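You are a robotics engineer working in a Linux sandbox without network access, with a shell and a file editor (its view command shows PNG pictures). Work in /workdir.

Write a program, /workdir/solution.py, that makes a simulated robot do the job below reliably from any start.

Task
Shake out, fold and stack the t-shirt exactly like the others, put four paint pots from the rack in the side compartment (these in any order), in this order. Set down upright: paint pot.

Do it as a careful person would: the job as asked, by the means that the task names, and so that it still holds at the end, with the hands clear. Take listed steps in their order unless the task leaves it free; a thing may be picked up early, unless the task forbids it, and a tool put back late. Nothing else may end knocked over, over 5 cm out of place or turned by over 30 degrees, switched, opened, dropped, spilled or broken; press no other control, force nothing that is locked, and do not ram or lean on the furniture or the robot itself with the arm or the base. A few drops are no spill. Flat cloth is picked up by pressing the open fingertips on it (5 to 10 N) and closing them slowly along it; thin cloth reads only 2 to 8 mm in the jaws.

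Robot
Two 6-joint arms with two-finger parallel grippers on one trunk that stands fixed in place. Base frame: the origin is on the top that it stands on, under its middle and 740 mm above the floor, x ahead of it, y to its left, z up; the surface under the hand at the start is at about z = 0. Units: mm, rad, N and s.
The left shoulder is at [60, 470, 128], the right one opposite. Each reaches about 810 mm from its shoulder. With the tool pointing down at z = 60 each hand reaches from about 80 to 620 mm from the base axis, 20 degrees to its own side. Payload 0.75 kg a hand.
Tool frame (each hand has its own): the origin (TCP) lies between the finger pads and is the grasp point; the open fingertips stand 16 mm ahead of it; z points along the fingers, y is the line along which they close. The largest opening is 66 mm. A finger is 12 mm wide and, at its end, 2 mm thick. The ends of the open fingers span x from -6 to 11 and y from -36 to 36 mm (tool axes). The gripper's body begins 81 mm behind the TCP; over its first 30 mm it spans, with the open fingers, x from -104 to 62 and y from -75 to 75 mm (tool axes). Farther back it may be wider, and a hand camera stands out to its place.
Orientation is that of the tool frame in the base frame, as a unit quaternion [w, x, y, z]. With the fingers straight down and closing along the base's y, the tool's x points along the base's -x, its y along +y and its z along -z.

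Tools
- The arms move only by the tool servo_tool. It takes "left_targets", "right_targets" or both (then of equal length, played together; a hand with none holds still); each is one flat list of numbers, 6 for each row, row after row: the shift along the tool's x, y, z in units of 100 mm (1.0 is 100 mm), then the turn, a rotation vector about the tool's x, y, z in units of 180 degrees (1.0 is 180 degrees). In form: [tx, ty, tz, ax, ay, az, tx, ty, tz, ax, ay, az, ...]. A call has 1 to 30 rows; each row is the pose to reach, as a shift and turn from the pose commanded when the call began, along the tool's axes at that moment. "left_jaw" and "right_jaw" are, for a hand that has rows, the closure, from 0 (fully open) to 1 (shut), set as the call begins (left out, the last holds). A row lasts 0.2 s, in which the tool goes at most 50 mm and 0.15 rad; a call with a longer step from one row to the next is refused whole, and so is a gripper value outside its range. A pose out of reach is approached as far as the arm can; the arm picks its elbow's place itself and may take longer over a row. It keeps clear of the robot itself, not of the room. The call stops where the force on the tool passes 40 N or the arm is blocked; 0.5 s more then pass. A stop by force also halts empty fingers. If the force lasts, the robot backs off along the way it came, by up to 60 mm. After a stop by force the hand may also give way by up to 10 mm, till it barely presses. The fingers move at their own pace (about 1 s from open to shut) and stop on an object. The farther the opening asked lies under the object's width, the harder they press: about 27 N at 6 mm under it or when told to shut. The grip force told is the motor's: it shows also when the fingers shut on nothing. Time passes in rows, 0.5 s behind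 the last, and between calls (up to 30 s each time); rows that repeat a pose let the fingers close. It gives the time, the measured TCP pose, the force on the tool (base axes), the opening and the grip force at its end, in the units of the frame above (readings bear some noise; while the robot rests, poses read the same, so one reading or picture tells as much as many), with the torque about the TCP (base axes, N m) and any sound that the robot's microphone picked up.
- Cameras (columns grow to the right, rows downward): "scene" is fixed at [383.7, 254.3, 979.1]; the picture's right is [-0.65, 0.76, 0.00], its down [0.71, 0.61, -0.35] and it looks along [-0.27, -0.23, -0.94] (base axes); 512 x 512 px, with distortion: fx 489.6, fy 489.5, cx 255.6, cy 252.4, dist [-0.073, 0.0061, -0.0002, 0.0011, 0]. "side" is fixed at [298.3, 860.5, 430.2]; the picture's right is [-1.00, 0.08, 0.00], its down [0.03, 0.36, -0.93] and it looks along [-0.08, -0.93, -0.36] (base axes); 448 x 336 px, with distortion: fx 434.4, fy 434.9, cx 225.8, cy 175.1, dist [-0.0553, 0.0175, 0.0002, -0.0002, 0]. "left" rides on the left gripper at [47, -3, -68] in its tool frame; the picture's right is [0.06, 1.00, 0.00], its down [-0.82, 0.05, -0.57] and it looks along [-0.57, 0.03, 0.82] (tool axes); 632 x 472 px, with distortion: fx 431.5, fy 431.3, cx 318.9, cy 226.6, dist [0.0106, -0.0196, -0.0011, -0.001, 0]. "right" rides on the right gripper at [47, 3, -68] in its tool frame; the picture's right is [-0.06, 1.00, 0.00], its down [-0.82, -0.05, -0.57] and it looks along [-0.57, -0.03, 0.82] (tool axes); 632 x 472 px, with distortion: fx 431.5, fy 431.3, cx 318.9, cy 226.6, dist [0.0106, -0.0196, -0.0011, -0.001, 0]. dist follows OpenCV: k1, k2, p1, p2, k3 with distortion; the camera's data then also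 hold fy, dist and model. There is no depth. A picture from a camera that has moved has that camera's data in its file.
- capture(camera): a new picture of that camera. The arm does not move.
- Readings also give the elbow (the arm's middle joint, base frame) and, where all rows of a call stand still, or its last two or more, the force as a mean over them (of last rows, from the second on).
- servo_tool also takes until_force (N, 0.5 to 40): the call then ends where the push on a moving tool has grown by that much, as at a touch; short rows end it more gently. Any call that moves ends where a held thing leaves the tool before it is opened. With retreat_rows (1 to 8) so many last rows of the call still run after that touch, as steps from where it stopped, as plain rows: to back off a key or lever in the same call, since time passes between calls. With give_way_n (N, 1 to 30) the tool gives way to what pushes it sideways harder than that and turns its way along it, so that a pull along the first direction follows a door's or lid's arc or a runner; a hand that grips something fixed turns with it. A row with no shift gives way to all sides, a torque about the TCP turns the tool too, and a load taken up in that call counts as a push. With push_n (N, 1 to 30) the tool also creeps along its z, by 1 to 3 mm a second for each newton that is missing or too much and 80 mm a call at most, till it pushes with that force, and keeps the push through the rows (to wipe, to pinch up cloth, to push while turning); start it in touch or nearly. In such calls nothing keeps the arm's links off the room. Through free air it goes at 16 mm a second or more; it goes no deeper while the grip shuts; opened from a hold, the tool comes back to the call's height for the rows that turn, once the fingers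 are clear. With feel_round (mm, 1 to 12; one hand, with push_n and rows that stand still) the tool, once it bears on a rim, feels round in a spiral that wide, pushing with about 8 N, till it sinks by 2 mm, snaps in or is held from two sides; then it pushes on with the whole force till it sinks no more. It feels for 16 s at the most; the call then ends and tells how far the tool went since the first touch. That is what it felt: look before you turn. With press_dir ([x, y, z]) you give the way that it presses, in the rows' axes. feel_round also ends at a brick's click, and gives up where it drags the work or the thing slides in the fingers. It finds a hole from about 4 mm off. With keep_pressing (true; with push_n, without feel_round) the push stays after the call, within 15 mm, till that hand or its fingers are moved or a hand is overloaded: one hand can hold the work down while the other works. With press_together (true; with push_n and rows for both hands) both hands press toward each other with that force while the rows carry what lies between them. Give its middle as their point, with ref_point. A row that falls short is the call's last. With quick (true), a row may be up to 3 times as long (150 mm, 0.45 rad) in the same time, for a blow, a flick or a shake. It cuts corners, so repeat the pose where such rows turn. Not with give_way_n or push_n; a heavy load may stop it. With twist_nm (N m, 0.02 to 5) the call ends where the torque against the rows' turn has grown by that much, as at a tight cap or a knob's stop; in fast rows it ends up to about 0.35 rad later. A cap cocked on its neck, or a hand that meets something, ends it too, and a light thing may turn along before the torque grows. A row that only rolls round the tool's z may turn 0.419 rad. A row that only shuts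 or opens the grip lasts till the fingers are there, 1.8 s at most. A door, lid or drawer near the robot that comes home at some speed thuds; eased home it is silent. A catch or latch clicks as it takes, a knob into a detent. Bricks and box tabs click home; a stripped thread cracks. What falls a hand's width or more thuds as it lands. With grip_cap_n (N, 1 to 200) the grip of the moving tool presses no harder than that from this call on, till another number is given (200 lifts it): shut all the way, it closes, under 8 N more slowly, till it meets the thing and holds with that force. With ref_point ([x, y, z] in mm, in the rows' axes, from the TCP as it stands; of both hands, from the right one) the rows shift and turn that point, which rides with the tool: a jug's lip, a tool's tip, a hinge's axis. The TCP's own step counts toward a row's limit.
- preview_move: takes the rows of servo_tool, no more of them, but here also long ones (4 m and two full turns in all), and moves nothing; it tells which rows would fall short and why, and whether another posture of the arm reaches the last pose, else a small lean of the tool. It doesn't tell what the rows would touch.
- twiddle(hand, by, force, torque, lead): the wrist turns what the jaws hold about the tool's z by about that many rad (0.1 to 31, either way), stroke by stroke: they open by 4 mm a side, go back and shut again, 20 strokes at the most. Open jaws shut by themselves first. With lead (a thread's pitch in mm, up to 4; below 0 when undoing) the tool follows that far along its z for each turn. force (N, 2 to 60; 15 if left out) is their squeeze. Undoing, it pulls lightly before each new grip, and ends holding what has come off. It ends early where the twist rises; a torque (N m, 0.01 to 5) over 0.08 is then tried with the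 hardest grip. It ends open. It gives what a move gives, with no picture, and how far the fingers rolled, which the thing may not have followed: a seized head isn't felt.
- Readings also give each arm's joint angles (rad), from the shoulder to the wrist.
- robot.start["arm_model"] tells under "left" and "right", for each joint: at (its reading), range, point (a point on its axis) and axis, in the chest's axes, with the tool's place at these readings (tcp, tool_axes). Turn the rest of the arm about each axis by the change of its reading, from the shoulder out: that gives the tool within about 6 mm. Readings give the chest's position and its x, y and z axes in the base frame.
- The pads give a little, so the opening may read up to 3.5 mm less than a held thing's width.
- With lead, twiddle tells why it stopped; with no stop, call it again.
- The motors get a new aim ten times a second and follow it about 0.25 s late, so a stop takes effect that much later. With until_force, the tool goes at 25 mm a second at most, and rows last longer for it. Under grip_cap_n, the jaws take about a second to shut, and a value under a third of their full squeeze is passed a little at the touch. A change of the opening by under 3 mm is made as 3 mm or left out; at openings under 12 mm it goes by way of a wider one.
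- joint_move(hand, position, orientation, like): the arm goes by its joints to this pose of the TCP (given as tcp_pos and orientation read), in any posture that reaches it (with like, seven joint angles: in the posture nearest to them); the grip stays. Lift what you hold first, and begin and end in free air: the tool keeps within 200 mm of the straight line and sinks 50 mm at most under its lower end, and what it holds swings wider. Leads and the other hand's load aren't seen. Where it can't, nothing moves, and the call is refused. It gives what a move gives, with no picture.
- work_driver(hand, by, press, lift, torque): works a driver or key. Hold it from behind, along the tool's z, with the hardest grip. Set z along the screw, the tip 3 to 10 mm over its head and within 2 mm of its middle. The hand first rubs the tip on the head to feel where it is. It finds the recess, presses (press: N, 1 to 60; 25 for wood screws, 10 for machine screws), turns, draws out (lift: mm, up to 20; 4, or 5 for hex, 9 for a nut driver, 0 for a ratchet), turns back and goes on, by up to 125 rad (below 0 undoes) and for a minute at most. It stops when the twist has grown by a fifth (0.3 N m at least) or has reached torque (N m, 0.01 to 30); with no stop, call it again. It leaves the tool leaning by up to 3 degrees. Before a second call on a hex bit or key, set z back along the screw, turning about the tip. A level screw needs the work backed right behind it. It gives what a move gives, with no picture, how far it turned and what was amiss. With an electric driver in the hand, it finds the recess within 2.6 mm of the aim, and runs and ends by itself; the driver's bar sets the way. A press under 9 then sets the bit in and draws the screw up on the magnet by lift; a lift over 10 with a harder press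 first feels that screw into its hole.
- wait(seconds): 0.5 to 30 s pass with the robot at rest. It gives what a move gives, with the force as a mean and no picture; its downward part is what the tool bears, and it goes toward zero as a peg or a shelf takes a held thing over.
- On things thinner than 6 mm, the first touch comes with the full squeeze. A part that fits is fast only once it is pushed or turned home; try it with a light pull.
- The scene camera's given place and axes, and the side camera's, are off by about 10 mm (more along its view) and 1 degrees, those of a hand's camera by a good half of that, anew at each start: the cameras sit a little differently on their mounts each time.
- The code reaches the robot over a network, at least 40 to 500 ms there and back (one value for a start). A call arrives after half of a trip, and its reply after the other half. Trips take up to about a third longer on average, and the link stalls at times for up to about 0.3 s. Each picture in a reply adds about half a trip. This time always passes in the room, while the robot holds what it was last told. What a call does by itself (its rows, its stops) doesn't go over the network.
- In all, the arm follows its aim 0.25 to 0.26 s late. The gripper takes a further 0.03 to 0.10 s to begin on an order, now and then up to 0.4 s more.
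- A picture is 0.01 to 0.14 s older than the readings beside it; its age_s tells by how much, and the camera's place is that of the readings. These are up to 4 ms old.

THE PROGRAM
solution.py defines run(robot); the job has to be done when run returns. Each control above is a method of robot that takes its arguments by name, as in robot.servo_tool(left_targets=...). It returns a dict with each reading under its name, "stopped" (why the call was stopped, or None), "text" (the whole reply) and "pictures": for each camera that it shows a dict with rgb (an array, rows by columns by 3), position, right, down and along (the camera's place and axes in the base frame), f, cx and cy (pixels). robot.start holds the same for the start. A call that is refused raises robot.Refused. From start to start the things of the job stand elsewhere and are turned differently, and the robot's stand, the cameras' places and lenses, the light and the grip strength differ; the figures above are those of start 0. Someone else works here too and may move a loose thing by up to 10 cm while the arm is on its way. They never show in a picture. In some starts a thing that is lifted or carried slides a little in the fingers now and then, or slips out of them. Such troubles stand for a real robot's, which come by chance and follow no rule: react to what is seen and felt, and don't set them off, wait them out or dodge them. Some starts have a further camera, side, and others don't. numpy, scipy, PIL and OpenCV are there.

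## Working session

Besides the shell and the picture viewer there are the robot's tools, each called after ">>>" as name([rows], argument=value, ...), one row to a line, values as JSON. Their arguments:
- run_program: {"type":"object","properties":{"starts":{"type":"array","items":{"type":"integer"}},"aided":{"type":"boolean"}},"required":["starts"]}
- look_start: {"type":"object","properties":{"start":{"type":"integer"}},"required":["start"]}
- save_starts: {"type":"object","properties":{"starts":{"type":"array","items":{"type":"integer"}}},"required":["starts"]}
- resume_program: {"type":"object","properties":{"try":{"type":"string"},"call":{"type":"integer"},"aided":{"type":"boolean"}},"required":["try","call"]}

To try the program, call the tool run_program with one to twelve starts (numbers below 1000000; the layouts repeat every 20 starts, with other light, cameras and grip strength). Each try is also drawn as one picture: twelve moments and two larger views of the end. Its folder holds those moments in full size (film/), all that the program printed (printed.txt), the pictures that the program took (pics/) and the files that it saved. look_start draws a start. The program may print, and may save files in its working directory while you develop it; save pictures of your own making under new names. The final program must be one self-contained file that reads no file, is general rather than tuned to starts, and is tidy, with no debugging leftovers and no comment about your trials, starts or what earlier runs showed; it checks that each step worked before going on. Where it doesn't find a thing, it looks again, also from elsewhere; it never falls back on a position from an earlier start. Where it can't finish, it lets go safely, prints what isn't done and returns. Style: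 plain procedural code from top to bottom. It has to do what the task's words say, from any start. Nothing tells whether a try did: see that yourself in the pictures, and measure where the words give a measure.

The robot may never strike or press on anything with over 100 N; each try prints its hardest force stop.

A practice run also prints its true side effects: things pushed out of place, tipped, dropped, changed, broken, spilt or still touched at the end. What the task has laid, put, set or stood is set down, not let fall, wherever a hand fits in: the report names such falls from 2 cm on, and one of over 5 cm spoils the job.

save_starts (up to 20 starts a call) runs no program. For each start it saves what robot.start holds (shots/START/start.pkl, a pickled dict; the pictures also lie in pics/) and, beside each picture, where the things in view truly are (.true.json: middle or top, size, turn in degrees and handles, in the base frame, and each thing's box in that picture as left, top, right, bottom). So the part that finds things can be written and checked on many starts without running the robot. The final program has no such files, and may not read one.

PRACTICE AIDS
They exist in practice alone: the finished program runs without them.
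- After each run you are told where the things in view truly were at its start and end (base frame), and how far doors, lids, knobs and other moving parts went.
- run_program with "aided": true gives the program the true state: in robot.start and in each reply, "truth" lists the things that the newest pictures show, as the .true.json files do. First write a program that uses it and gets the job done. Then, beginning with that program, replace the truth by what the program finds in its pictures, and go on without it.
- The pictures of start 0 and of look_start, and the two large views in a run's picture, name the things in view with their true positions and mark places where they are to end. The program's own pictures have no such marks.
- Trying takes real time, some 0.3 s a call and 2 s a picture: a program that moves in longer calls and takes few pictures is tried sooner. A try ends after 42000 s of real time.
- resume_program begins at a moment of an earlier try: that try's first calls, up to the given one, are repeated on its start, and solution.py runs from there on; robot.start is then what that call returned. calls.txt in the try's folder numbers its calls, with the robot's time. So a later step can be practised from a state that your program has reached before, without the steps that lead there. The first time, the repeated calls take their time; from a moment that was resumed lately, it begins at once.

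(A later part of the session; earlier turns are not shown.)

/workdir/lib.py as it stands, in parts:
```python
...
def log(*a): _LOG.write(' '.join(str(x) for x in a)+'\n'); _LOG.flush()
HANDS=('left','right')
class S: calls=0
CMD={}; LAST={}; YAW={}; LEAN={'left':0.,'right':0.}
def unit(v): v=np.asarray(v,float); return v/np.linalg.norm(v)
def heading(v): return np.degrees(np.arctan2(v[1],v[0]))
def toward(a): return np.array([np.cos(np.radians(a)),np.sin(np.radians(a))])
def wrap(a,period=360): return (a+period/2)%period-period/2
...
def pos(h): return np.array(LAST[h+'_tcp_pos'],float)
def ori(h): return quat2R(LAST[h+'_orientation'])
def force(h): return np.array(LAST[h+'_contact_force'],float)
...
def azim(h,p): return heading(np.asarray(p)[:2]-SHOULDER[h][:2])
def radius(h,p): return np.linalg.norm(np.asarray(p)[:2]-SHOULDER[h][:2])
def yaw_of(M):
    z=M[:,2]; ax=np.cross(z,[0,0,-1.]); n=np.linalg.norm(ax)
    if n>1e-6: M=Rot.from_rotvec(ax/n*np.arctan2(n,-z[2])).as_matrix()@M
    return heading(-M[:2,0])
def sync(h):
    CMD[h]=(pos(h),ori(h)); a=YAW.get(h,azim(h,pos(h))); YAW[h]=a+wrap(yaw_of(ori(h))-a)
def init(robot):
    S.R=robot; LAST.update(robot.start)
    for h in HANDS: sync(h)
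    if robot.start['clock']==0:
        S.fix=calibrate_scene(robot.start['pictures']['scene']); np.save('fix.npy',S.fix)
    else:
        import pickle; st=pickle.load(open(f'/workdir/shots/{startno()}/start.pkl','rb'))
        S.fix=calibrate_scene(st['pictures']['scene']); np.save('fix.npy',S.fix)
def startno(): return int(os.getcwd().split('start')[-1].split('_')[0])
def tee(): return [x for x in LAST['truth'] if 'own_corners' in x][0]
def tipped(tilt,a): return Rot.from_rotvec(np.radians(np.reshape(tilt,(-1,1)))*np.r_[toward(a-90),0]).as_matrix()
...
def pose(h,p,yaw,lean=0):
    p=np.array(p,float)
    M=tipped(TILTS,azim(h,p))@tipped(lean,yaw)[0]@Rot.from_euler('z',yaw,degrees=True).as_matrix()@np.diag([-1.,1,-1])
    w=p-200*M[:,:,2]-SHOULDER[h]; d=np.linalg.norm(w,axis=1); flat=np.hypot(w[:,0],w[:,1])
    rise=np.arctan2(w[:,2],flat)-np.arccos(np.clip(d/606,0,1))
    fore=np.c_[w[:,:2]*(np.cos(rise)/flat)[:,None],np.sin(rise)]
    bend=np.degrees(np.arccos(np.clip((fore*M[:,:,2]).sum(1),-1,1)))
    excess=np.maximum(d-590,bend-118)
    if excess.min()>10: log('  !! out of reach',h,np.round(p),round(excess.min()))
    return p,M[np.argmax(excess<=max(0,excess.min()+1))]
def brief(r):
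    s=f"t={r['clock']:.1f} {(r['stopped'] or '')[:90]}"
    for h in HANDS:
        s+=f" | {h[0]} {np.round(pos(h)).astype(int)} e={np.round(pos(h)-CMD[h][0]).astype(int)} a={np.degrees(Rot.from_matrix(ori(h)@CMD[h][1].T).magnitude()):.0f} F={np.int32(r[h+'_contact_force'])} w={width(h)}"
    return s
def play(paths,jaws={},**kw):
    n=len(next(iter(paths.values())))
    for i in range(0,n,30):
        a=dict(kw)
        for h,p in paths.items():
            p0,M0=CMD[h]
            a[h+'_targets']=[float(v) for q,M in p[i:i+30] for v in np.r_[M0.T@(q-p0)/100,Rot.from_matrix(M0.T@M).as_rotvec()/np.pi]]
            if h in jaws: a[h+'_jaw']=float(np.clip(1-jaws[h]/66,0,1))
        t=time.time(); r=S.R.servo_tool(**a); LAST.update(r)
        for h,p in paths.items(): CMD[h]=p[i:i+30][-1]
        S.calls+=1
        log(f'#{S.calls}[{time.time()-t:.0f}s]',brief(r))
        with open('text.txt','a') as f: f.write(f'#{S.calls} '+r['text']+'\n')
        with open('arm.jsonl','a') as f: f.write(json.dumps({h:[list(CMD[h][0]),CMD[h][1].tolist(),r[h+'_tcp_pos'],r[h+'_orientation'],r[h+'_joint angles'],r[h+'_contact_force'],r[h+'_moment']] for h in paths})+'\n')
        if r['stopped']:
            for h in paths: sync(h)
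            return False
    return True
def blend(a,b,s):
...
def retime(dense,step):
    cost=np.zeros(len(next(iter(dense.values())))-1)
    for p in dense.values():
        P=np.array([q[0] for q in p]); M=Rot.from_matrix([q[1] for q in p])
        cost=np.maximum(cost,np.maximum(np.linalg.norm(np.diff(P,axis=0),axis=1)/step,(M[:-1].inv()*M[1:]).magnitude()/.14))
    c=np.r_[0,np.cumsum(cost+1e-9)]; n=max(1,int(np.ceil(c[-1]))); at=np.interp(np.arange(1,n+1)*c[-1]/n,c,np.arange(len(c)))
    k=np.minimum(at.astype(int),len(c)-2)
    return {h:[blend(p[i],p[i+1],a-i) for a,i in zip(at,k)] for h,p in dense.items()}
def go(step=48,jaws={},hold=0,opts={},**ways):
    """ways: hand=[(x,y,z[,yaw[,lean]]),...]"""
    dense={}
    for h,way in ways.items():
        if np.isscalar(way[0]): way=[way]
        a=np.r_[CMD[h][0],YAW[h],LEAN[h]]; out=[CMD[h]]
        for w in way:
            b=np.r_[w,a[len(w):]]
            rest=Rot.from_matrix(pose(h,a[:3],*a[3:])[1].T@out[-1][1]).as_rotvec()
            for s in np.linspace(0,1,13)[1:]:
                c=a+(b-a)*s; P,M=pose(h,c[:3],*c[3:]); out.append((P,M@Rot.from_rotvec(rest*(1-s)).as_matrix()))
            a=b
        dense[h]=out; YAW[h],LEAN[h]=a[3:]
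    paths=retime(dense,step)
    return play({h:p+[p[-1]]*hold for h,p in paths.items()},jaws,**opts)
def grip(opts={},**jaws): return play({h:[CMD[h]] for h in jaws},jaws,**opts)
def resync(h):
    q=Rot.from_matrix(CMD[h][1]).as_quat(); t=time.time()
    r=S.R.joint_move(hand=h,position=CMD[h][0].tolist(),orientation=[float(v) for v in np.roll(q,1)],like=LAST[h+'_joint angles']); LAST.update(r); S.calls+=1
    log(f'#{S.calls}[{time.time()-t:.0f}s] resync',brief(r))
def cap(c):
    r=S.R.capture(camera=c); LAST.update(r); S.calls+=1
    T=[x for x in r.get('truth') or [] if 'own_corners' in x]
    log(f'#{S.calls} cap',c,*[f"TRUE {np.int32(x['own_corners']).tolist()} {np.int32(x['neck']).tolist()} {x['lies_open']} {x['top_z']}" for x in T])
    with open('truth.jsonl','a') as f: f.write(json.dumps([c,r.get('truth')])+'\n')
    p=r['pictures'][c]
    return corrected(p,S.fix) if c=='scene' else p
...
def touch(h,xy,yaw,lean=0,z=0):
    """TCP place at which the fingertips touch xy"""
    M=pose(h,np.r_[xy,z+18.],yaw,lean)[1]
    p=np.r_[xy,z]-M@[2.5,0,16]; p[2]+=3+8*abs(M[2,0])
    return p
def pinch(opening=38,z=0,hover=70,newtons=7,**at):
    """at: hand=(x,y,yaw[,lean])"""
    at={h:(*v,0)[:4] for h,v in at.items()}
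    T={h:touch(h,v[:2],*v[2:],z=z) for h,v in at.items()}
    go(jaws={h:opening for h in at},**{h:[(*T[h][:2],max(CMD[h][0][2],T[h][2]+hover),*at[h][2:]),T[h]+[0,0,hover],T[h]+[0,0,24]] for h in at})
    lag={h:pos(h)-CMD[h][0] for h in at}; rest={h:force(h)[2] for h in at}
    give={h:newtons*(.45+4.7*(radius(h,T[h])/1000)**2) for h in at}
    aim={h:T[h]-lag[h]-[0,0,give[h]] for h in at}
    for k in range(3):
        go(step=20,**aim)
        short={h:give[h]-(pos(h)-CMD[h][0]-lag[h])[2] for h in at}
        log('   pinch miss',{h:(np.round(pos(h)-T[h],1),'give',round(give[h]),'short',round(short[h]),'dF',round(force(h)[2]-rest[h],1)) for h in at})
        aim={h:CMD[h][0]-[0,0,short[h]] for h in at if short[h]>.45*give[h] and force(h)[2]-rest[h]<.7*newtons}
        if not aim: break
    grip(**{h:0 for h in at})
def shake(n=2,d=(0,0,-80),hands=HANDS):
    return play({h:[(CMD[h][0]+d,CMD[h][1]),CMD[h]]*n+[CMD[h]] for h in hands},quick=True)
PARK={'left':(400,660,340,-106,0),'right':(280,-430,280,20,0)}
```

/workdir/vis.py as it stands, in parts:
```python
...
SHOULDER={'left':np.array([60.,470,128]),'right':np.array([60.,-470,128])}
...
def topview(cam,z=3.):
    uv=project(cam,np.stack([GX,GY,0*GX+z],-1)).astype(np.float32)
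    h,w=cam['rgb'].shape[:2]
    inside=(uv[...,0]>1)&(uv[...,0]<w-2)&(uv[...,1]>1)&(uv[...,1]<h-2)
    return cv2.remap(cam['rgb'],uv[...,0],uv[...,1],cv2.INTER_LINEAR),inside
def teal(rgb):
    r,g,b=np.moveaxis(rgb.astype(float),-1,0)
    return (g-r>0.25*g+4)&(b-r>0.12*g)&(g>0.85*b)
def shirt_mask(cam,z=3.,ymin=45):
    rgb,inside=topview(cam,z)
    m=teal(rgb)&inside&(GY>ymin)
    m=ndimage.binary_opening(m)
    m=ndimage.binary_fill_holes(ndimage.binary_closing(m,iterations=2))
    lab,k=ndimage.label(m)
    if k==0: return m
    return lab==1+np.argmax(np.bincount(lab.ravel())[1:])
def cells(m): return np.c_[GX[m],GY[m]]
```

View /workdir/v/a.png

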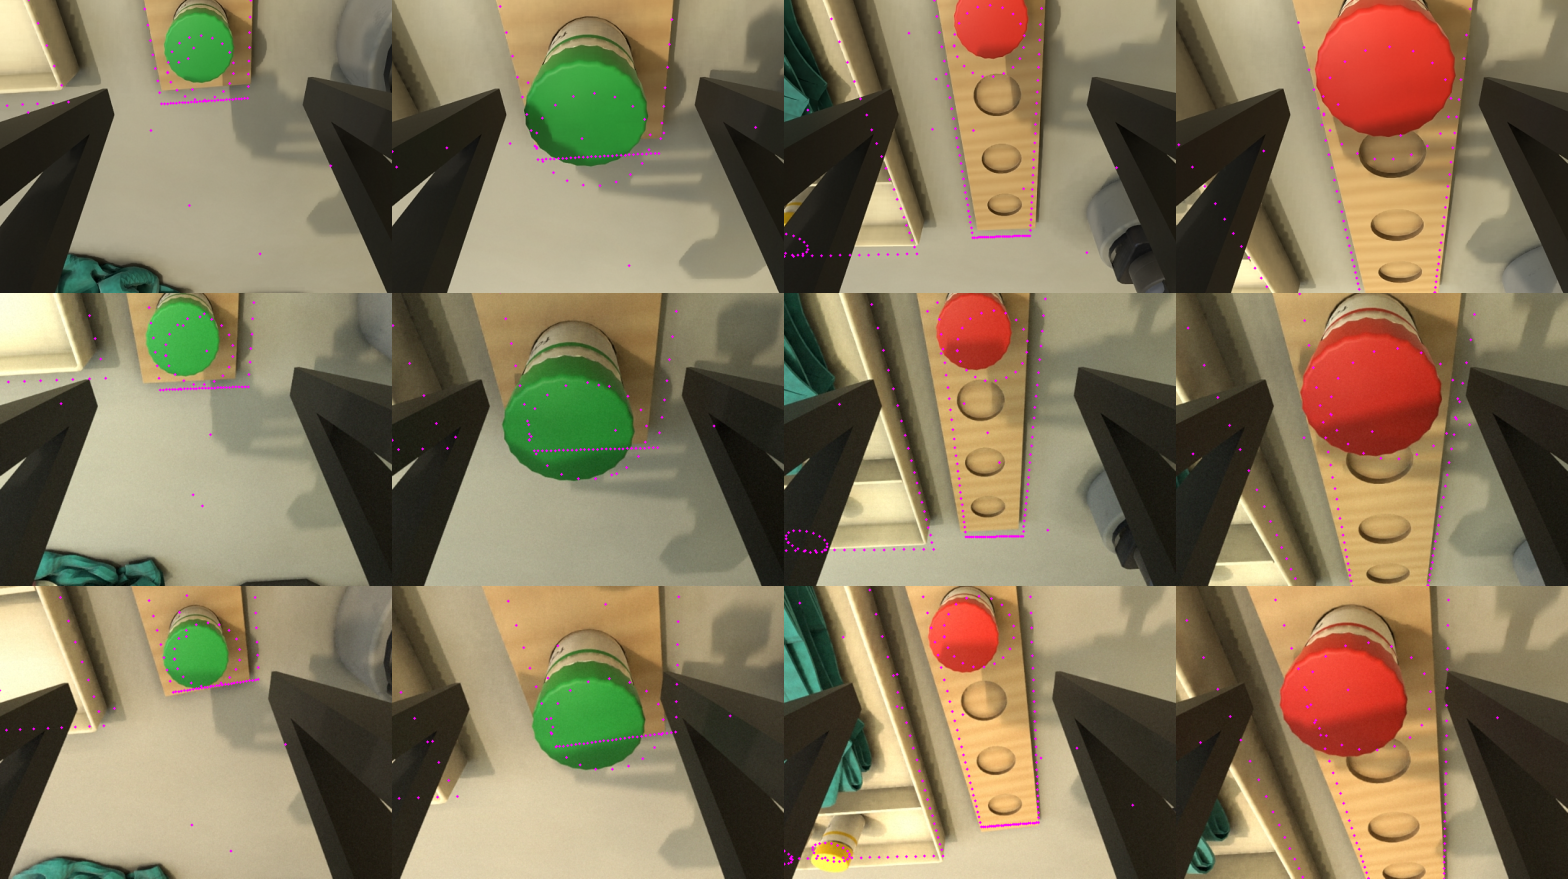

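```bash
cd /workdir && grep -v -E "cap|preview" runs/006_start11/log.txt | cut -c1-150 | sed -e 's/| l \[[34][09][0-9] 6[56][0-9] [^|]*//' -e 's/| r \[ 2[78][0-9] -4[23].*//' | head -70
```

```text
#1[2s] t=3.0  | r [202  99 202] e=[ 2 -1  2] a=1 F=[-1 -4  0] w=65.9
#2[2s] t=6.5  | r [202 100 202] e=[2 0 2] a=0 F=[ 0 -2  0] w=65.9
#5[0s] resync t=8.0  | r [200 100 194] e=[ 0  0 -6] a=1 F=[0 3 4] w=65.9
#6[1s] t=10.2  | r [ 76 220  30] e=[  1  -8 -16] a=2 F=[  0 -20   1] w=38.1
#7[1s] t=11.1  | r [ 77 231  11] e=[ 3 -4 -8] a=1 F=[0 2 2] w=38.1
   pinch miss {'right': (array([  1.9,   3.5, -11.5]), 'give', 19, 'short', 12, 'dF', np.float64(1.6))}
#8[0s] t=11.9  | r [ 76 233  10] e=[ 3 -2  3] a=0 F=[  0 -13  11] w=37.7
   pinch miss {'right': (array([  1.6,   5.5, -11.9]), 'give', 19, 'short', 0, 'dF', np.float64(10.0))}
#9[1s] t=13.1  | r [ 57 235  10] e=[-16  -1   3] a=1 F=[ -2 -17   8] w=0.0
#12[1s] t=14.4  | r [ 76 232  87] e=[  1  -3 -33] a=3 F=[ 0 18 -2] w=0.0
#13[1s] t=16.0  | r [199 182  40] e=[ 0 -3 -6] a=1 F=[0 3 3] w=38.1
#14[1s] t=16.9  | r [200 184  13] e=[ 1 -4  3] a=1 F=[ -2 -12  10] w=37.7
   pinch miss {'right': (array([ 0.5, -1. , -8.8]), 'give', 18, 'short', 9, 'dF', np.float64(6.8))}
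#15[1s] t=18.1  | r [182 191  12] e=[-17   2   2] a=1 F=[ -6 -19   8] w=0.0
#18[1s] t=19.4  | r [200 186  88] e=[  0  -4 -32] a=3 F=[ 2 12 -2] w=0.0
#19[1s] t=21.6  | r [493  99  29] e=[ -2  -3 -17] a=2 F=[-14 -18   0] w=38.1
#20[1s] t=22.6  | r [496 104  12] e=[ 0 -2 -6] a=1 F=[-1 -1  5] w=38.1
   pinch miss {'right': (array([ 2.1,  1.5, -9.3]), 'give', 20, 'short', 9, 'dF', np.float64(5.3))}
#21[1s] t=24.0  | r [486 113  12] e=[-10   7  -6] a=1 F=[-3 -1  5] w=0.0
#24[1s] t=25.3  | r [499 108  88] e=[ -1  -2 -32] a=3 F=[15 20 -1] w=0.0
#25[1s] t=27.1  | r [329  80  34] e=[ -1  -4 -11] a=1 F=[-1 -1  2] w=38.1
#26[1s] t=28.0  | r [330  84  16] e=[ 0 -5  0] a=1 F=[ -7 -16  13] w=37.7
   pinch miss {'right': (array([ 0.5, -1.1, -5. ]), 'give', 16, 'short', 5, 'dF', np.float64(10.8))}
#27[1s] t=29.4  | r [314  94  15] e=[-17   5  -1] a=2 F=[ -9 -14   9] w=0.0
#30[1s] t=30.8  | r [328  83  88] e=[ -2  -2 -32] a=3 F=[ 0  0 -5] w=0.0
#31[2s] t=33.7  
#32[3s] t=39.1  | l [226 584  46] e=[ 2 -1  3] a=1 F=[0 2 3] w=38.1 
#33[1s] t=40.0  | l [226 584  17] e=[ 4 -2  5] a=1 F=[-5 -2 28] w=37.7 
   pinch miss {'left': (array([ 1.9, -1.2, -2. ]), 'give', 4, 'short', 2, 'dF', np.float64(25.7))}
#34[1s] t=41.4  | l [220 595  16] e=[-3  8  5] a=1 F=[-12   7  27] w=0.0 
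#37[1s] t=42.8  | l [219 579 142] e=[-3 -5 -8] a=2 F=[-1  0 -4] w=0.0 
#38[1s] t=45.3  | l [543 487  44] e=[ 1 -3  1] a=1 F=[2 0 3] w=38.1 
#39[1s] t=46.3  | l [543 487  16] e=[ 1 -6  9] a=1 F=[ 1 -1 15] w=37.7 
   pinch miss {'left': (array([ 0.5, -2.9, -2.6]), 'give', 11, 'short', 3, 'dF', np.float64(12.3))}
#40[1s] t=47.7  | l [543 507  16] e=[ 1 14  9] a=2 F=[ 1  4 14] w=0.0 
#43[1s] t=49.0  | l [539 490 136] e=[ -1   0 -14] a=2 F=[-1  0 -4] w=0.0 
#44[2s] t=51.8  | l [522  90  49] e=[1 0 5] a=1 F=[-6  4  2] w=38.1 
#45[1s] t=52.9  | l [522  89  17] e=[ 2  1 17] a=0 F=[-19  15  12] w=37.7 
   pinch miss {'left': (array([ 0.9,  0.3, -2.9]), 'give', 15, 'short', 3, 'dF', np.float64(10.6))}
#46[1s] t=54.1  | l [527  92  17] e=[ 6  3 17] a=1 F=[-12  10  11] w=0.0 
#49[1s] t=56.0  | l [524  93 131] e=[  4   3 -19] a=2 F=[ 3 -2 -2] w=0.0 
#50[3s] t=61.6  | l [366  74  52] e=[ 5 -1  7] a=1 F=[ 2 -2  4] w=38.1 | r [180 122  39] e=[-3 -1 -7] a=1 F=[-1  0  3] w=38.1
#51[1s] t=62.7  | l [364  74  21] e=[ 8 -1 17] a=1 F=[ 5 -5 17] w=38.5 | r [181 124  14] e=[-5 -1  2] a=1 F=[ -3 -16  10] w=38.5
   pinch miss {'left': (array([ 2.8, -0.1, -0.8]), 'give', 11, 'short', 1, 'dF', np.float64(13.6)), 'right': (array([-1.6,  0.5, -6.8]), 'give', 15, '
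#52[1s] t=63.9  | l [369  87  20] e=[13 13 17] a=2 F=[-5 12 20] w=0.0 | r [180 123  10] e=[-5 -2 -3] a=1 F=[-1 -2  7] w=0.0
#54[3s] t=70.8  | l [257 -97 530] e=[ 0 -2 -4] a=1 F=[ -6  14 -13] w=0.0 | r [ 259 -272  531] e=[ 2  1 -3] a=1 F=[1 1 4] w=0.0
#55[2s] t=74.3  | l [260 -95  86] e=[  0   0 -14] a=2 F=[  6 -20   0] w=0.0 | r [ 261 -277   96] e=[ 1 -4 -4] a=1 F=[6 2 0] w=0.0
```

```bash
cd /workdir
python - <<'E'
s=open('/workdir/lib.py').read()
s=s.replace("CMD={}; LAST={}; YAW={}; LEAN={'left':0.,'right':0.}","CMD={}; LAST={}; AT={}\nclass Stopped(Exception): pass")
s=s.replace("""    CMD[h]=(pos(h),ori(h)); a=YAW.get(h,azim(h,pos(h))); YAW[h]=a+wrap(yaw_of(ori(h))-a)""","""    CMD[h]=(pos(h),ori(h)); a=azim(h,pos(h)); AT[h]=np.r_[pos(h),a+wrap(yaw_of(ori(h))-a),0]""")
s=s.replace("""    p=np.array(p,float)
    M=tipped""","""    p=np.array(p,float)+[0,0,21*min(1,(radius(h,p)/620)**2)]
    M=tipped""")
s=s.replace("e={np.round(pos(h)-CMD[h][0]).astype(int)}","e={np.round(pos(h)-AT[h][:3]).astype(int)}")
s=s.replace("""            for h in paths: sync(h)
            return False
    return True""","""            for h in paths: sync(h)
            raise Stopped(r['stopped'])""")
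a=s.index("def go("); b=s.index("def grip(")
s=s[:a]+'''def go(step=48,jaws={},hold=0,opts={},**ways):
    """ways: hand=[(x,y,z[,yaw[,lean]]),...]"""
    dense={}
    for h,way in ways.items():
        if np.isscalar(way[0]): way=[way]
        a=AT[h]; out=[CMD[h]]
        for w in way:
            b=np.r_[w,a[len(w):]]; P,M=pose(h,a[:3],*a[3:])
            off=out[-1][0]-P; rest=Rot.from_matrix(M.T@out[-1][1]).as_rotvec()
            for s in np.linspace(0,1,13)[1:]:
                c=a+(b-a)*s; P,M=pose(h,c[:3],*c[3:]); out.append((P+off*(1-s),M@Rot.from_rotvec(rest*(1-s)).as_matrix()))
            a=b
        dense[h]=out; AT[h]=a
    paths=retime(dense,step)
    play({h:p+[p[-1]]*hold for h,p in paths.items()},jaws,**opts)
'''+s[b:]
a=s.index("def resync("); b=s.index("def cap(")
s=s[:a]+'''def jump(h,w):
    AT[h]=np.array(w,float); CMD[h]=pose(h,w[:3],*w[3:]); q=Rot.from_matrix(CMD[h][1]).as_quat(); t=time.time()
    like=list(LAST[h+'_joint angles']); like[4]=0.; like[6]=float(np.radians(w[3]-azim(h,w)))
    r=S.R.joint_move(hand=h,position=CMD[h][0].tolist(),orientation=[float(v) for v in np.roll(q,1)],like=like); LAST.update(r); S.calls+=1
    log(f'#{S.calls}[{time.time()-t:.0f}s] jump',brief(r),r[h+'_joint angles'])
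'''+s[b:]
a=s.index("def pinch("); b=s.index("def shake(")
s=s[:a]+'''def pinch(opening=38,z=0,hover=70,**at):
    """at: hand=(x,y,yaw[,lean])"""
    at={h:(*v,0)[:4] for h,v in at.items()}
    T={h:touch(h,v[:2],*v[2:],z=z) for h,v in at.items()}
    go(jaws={h:opening for h in at},**{h:[(*T[h][:2],max(AT[h][2],T[h][2]+hover),*at[h][2:]),T[h]+[0,0,hover],T[h]+[0,0,22]] for h in at})
    rest={h:min(force(h)[2],4) for h in at}; soft={h:.15+3*(radius(h,T[h])/1000)**2 for h in at}
    aim={h:T[h]-(pos(h)-AT[h][:3])-[0,0,4*soft[h]-1] for h in at}
    for k in range(6):
        go(step=20,**aim)
        push={h:force(h)[2]-rest[h] for h in at}
        log('   pinch miss',*[(h,np.round(pos(h)-T[h],1).tolist(),float(round(push[h],1))) for h in at])
        aim={h:AT[h][:3]-[0,0,np.clip((7-push[h])*soft[h],2,10)] for h in at if push[h]<4}
        if not aim: break
    grip(**{h:0 for h in at})
'''+s[b:]
s+='''
def let_go(*hands,rise=110):
    hands=hands or HANDS
    grip(**{h:42 for h in hands})
    go(**{h:[AT[h][:3]-35*CMD[h][1][:,2]+[0,0,15],AT[h][:3]-35*CMD[h][1][:,2]+[0,0,rise]] for h in hands})
def park(): go(jaws={'left':66,'right':66},**PARK)
def span(): v=AT['left'][:2]-AT['right'][:2]; return np.linalg.norm(v),90+wrap(heading(v)-90)
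def carry(*stations,**kw):
    """stations: (x,y,z of right hand, heading to left hand, distance)"""
    d,a=span(); now=np.r_[AT['right'][:3],a,d]; dz=AT['left'][2]-AT['right'][2]
    ways={h:[] for h in HANDS}; spin={h:AT[h][3]-a for h in HANDS}
    for st in stations:
        for s in np.linspace(0,1,2+int(abs(st[3]-now[3])/15))[1:]:
            c=now+(np.array(st)-now)*s
            for h,p in(('right',c[:2]),('left',c[:2]+c[4]*toward(c[3]))):
                az=azim(h,p); ways[h].append((*p,c[2],np.clip(spin[h]+c[3],az-140,az+140)))
        now=np.array(st,float)
    go(**ways,**kw)
'''
open('/workdir/lib.py','w').write(s)
E
cat > solution.py <<'E'
import sys; sys.path.insert(0,'/workdir')
from lib import *
AX=74.; NECK=np.array([255.,85])
def place(u,v): return NECK+u*toward(AX-90)+(470-v)*toward(AX)
def look():
    park(); cam=cap('scene'); cap('left'); return cam,shirt_mask(cam)
def inset(m,p,by=20):
    c=cells(m); near=c[np.linalg.norm(c-p,axis=1)<45]
    v=(near.mean(0) if len(near)>150 else np.array(tee()['centre'][:2]))-p
    return p+by*unit(v),len(near)*4/(np.pi*45**2)
def aim(h,p): return (*p,azim(h,p))
def strip(p):
    pinch(left=aim('left',p))
    go(left=[(*p,200),(260,230,450),(215,130,640,-20)]); cap('side')
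    shake(hands=['left'],d=(0,0,-100)); cap('side')
    go(left=[(215,130,560),(330,670,45)])
    m=cells(shirt_mask(cap('scene'))); L=pos('left')[:2]
    tip=m[np.argmax(np.linalg.norm(m-L,axis=1))]; q=tip+16*unit(m[np.linalg.norm(m-tip,axis=1)<40].mean(0)-tip)
    log('tip',tip,np.linalg.norm(q-L))
    if radius('right',q)>745: let_go('left'); return
    pinch(right=aim('right',q)); d,a=span()
    carry((200,100,200,85,d-10),(150,75,420,84,d))
    f0=None
    while d<545:
        d+=20; carry((150,75,420,84,d)); f=force('left')[:2]@toward(84); f0=f if f0 is None else f0
        log('   stretch',round(d),round(np.linalg.norm(pos('left')-pos('right'))),round(f,1),round(force('right')[:2]@toward(84),1))
        if f<f0-7: break
    cap('side'); shake(); cap('side')
    carry((150,75,380,84,d-5),(535,65,42,97,d-5),step=42); let_go()
def sidelay(s,hm):
    pinch(right=aim('right',s),left=aim('left',hm)); d,a=span(); d=float(np.clip(d,345,372)); log('   span',span())
    R=place(-238,366); L=place(-156,14); b=heading(L-R); back=toward(b-90)
    up=SHOULDER['right'][:2]+unit(s-SHOULDER['right'][:2])*min(radius('right',s),630)
    carry((*s,120,a,min(d,span()[0])),(*up,560,a,d),(*(R+520*back),560,b,d)); shake(); cap('side')
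    carry((*(R+520*back),500,b,d),(*R,42,b,d),step=42); let_go()
def fold(side):
    t=tee(); oc=np.array(t['own_corners'])[:,:2]; n=np.array(t['neck'][:2]); ax=unit(oc[:2].mean(0)-n) if side<0 else S.ax
    if side<0: S.ax=ax; S.n=n; S.oc=oc
    lat=np.array([ax[1],-ax[0]])*side; n=S.n; oc=S.oc
    hm=max(oc[:2],key=lambda p:p@lat)-14*lat-14*ax; s=max(oc[2:],key=lambda p:p@lat)-20*lat+4*ax
    log('fold',side,hm,s,radius('right',s))
    pinch(right=aim('right',s),left=aim('left',hm)); ways={}
    for h,p in(('right',s),('left',hm)):
        r=(p-n)@lat-110; ways[h]=[(*(p-lat*r*(1-np.cos(t))),26+12*t/np.pi+.85*r*np.sin(t)) for t in np.linspace(0,np.pi,9)[1:]]
    go(step=30,**ways); let_go()
def stack(variant):
    n,ax=S.n,S.ax; lat=np.array([ax[1],-ax[0]]); a=heading(ax)
    P=np.array(max([x for x in S.truth0 if x['name']=='folded t-shirt'],key=lambda x:x['centre'][2])['centre'])
    if variant==0:
        w=82; l=n+w*lat+18*ax; r=n-w*lat+18*ax; pinch(opening=50,z=2,left=(*l,a-270,20),right=(*r,a-90,20))
    else:
        w=92; l=n+w*lat+32*ax; r=n-w*lat+32*ax; pinch(opening=46,z=2,left=(*l,a-180),right=(*r,a))
    d,b=span(); x0=P[0]-122; y=P[1]-w; g=33 if variant==0 else 45; L=470-g
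    carry((*(r+60*ax),170,b,d),(*(r+10*ax),400,b,d),(*(r-20*ax),550,b,d),(x0,y,550,90,d)); cap('side'); cap('scene'); cap('right')
    top=45+L+16; F=x0+238; R=F-(x0+g)
    carry((x0+5,y,top+10,90,d),(F,y,70+R,90,d),step=30); cap('side'); cap('scene')
    carry(*[(F-R*np.sin(t),y,78+.92*R*np.cos(t),90,d) for t in np.linspace(0,np.pi/2,7)[1:]],step=30); cap('side'); let_go()
def run(robot):
    init(robot); S.truth0=LAST['truth']
    for h in HANDS: jump(h,PARK[h])
    for rnd in range(6):
        try:
            cam,m=look(); t=tee(); oc=np.array(t['own_corners'])[:,:2]
            rgb,_=topview(cam); printed=int((m&~teal(rgb)&(rgb[...,0]>120)).sum()); log('ROUND',rnd,t['lies_open'],'print',printed)
            ax=heading(oc[:2].mean(0)-t['neck'][:2]); flat=t['lies_open']>.9 and abs(wrap(ax-AX))<15
            if flat and printed<100: break
            ins=[inset(m,p) for p in oc]; log('   exposed',[round(i[1],2) for i in ins])
            up=np.array(t['own_corners'])[:,2]
            pairs=[(s,hm) for s,hm in((2,1),(3,0)) if ins[s][1]<.5 and ins[hm][1]<.5 and radius('right',ins[s][0])<750 and min(up[s],up[hm])>-15 and radius('left',ins[hm][0])>150 and np.linalg.norm(oc[s]-oc[hm])>280]
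            if len(pairs)==2: pairs.sort(key=lambda p:oc[p[0]][0]*(-1 if printed>100 else 1))
            if rnd and pairs: sidelay(ins[pairs[0][0]][0],ins[pairs[0][1]][0])
            else:
                k=3 if rnd==0 else min([k for k in range(4) if radius('left',oc[k])>150 and up[k]>-15],key=lambda k:ins[k][1])
                strip(inset(m,oc[k],12)[0])
        except Stopped as e:
            log('STOP',e)
            try: let_go()
            except Stopped: pass
    else: look(); return
    try:
        fold(-1); look(); fold(1); look(); stack(startno()%2)
    except Stopped as e: log('STOP',e); let_go()
    look()
E
```

```text
(no output)
```

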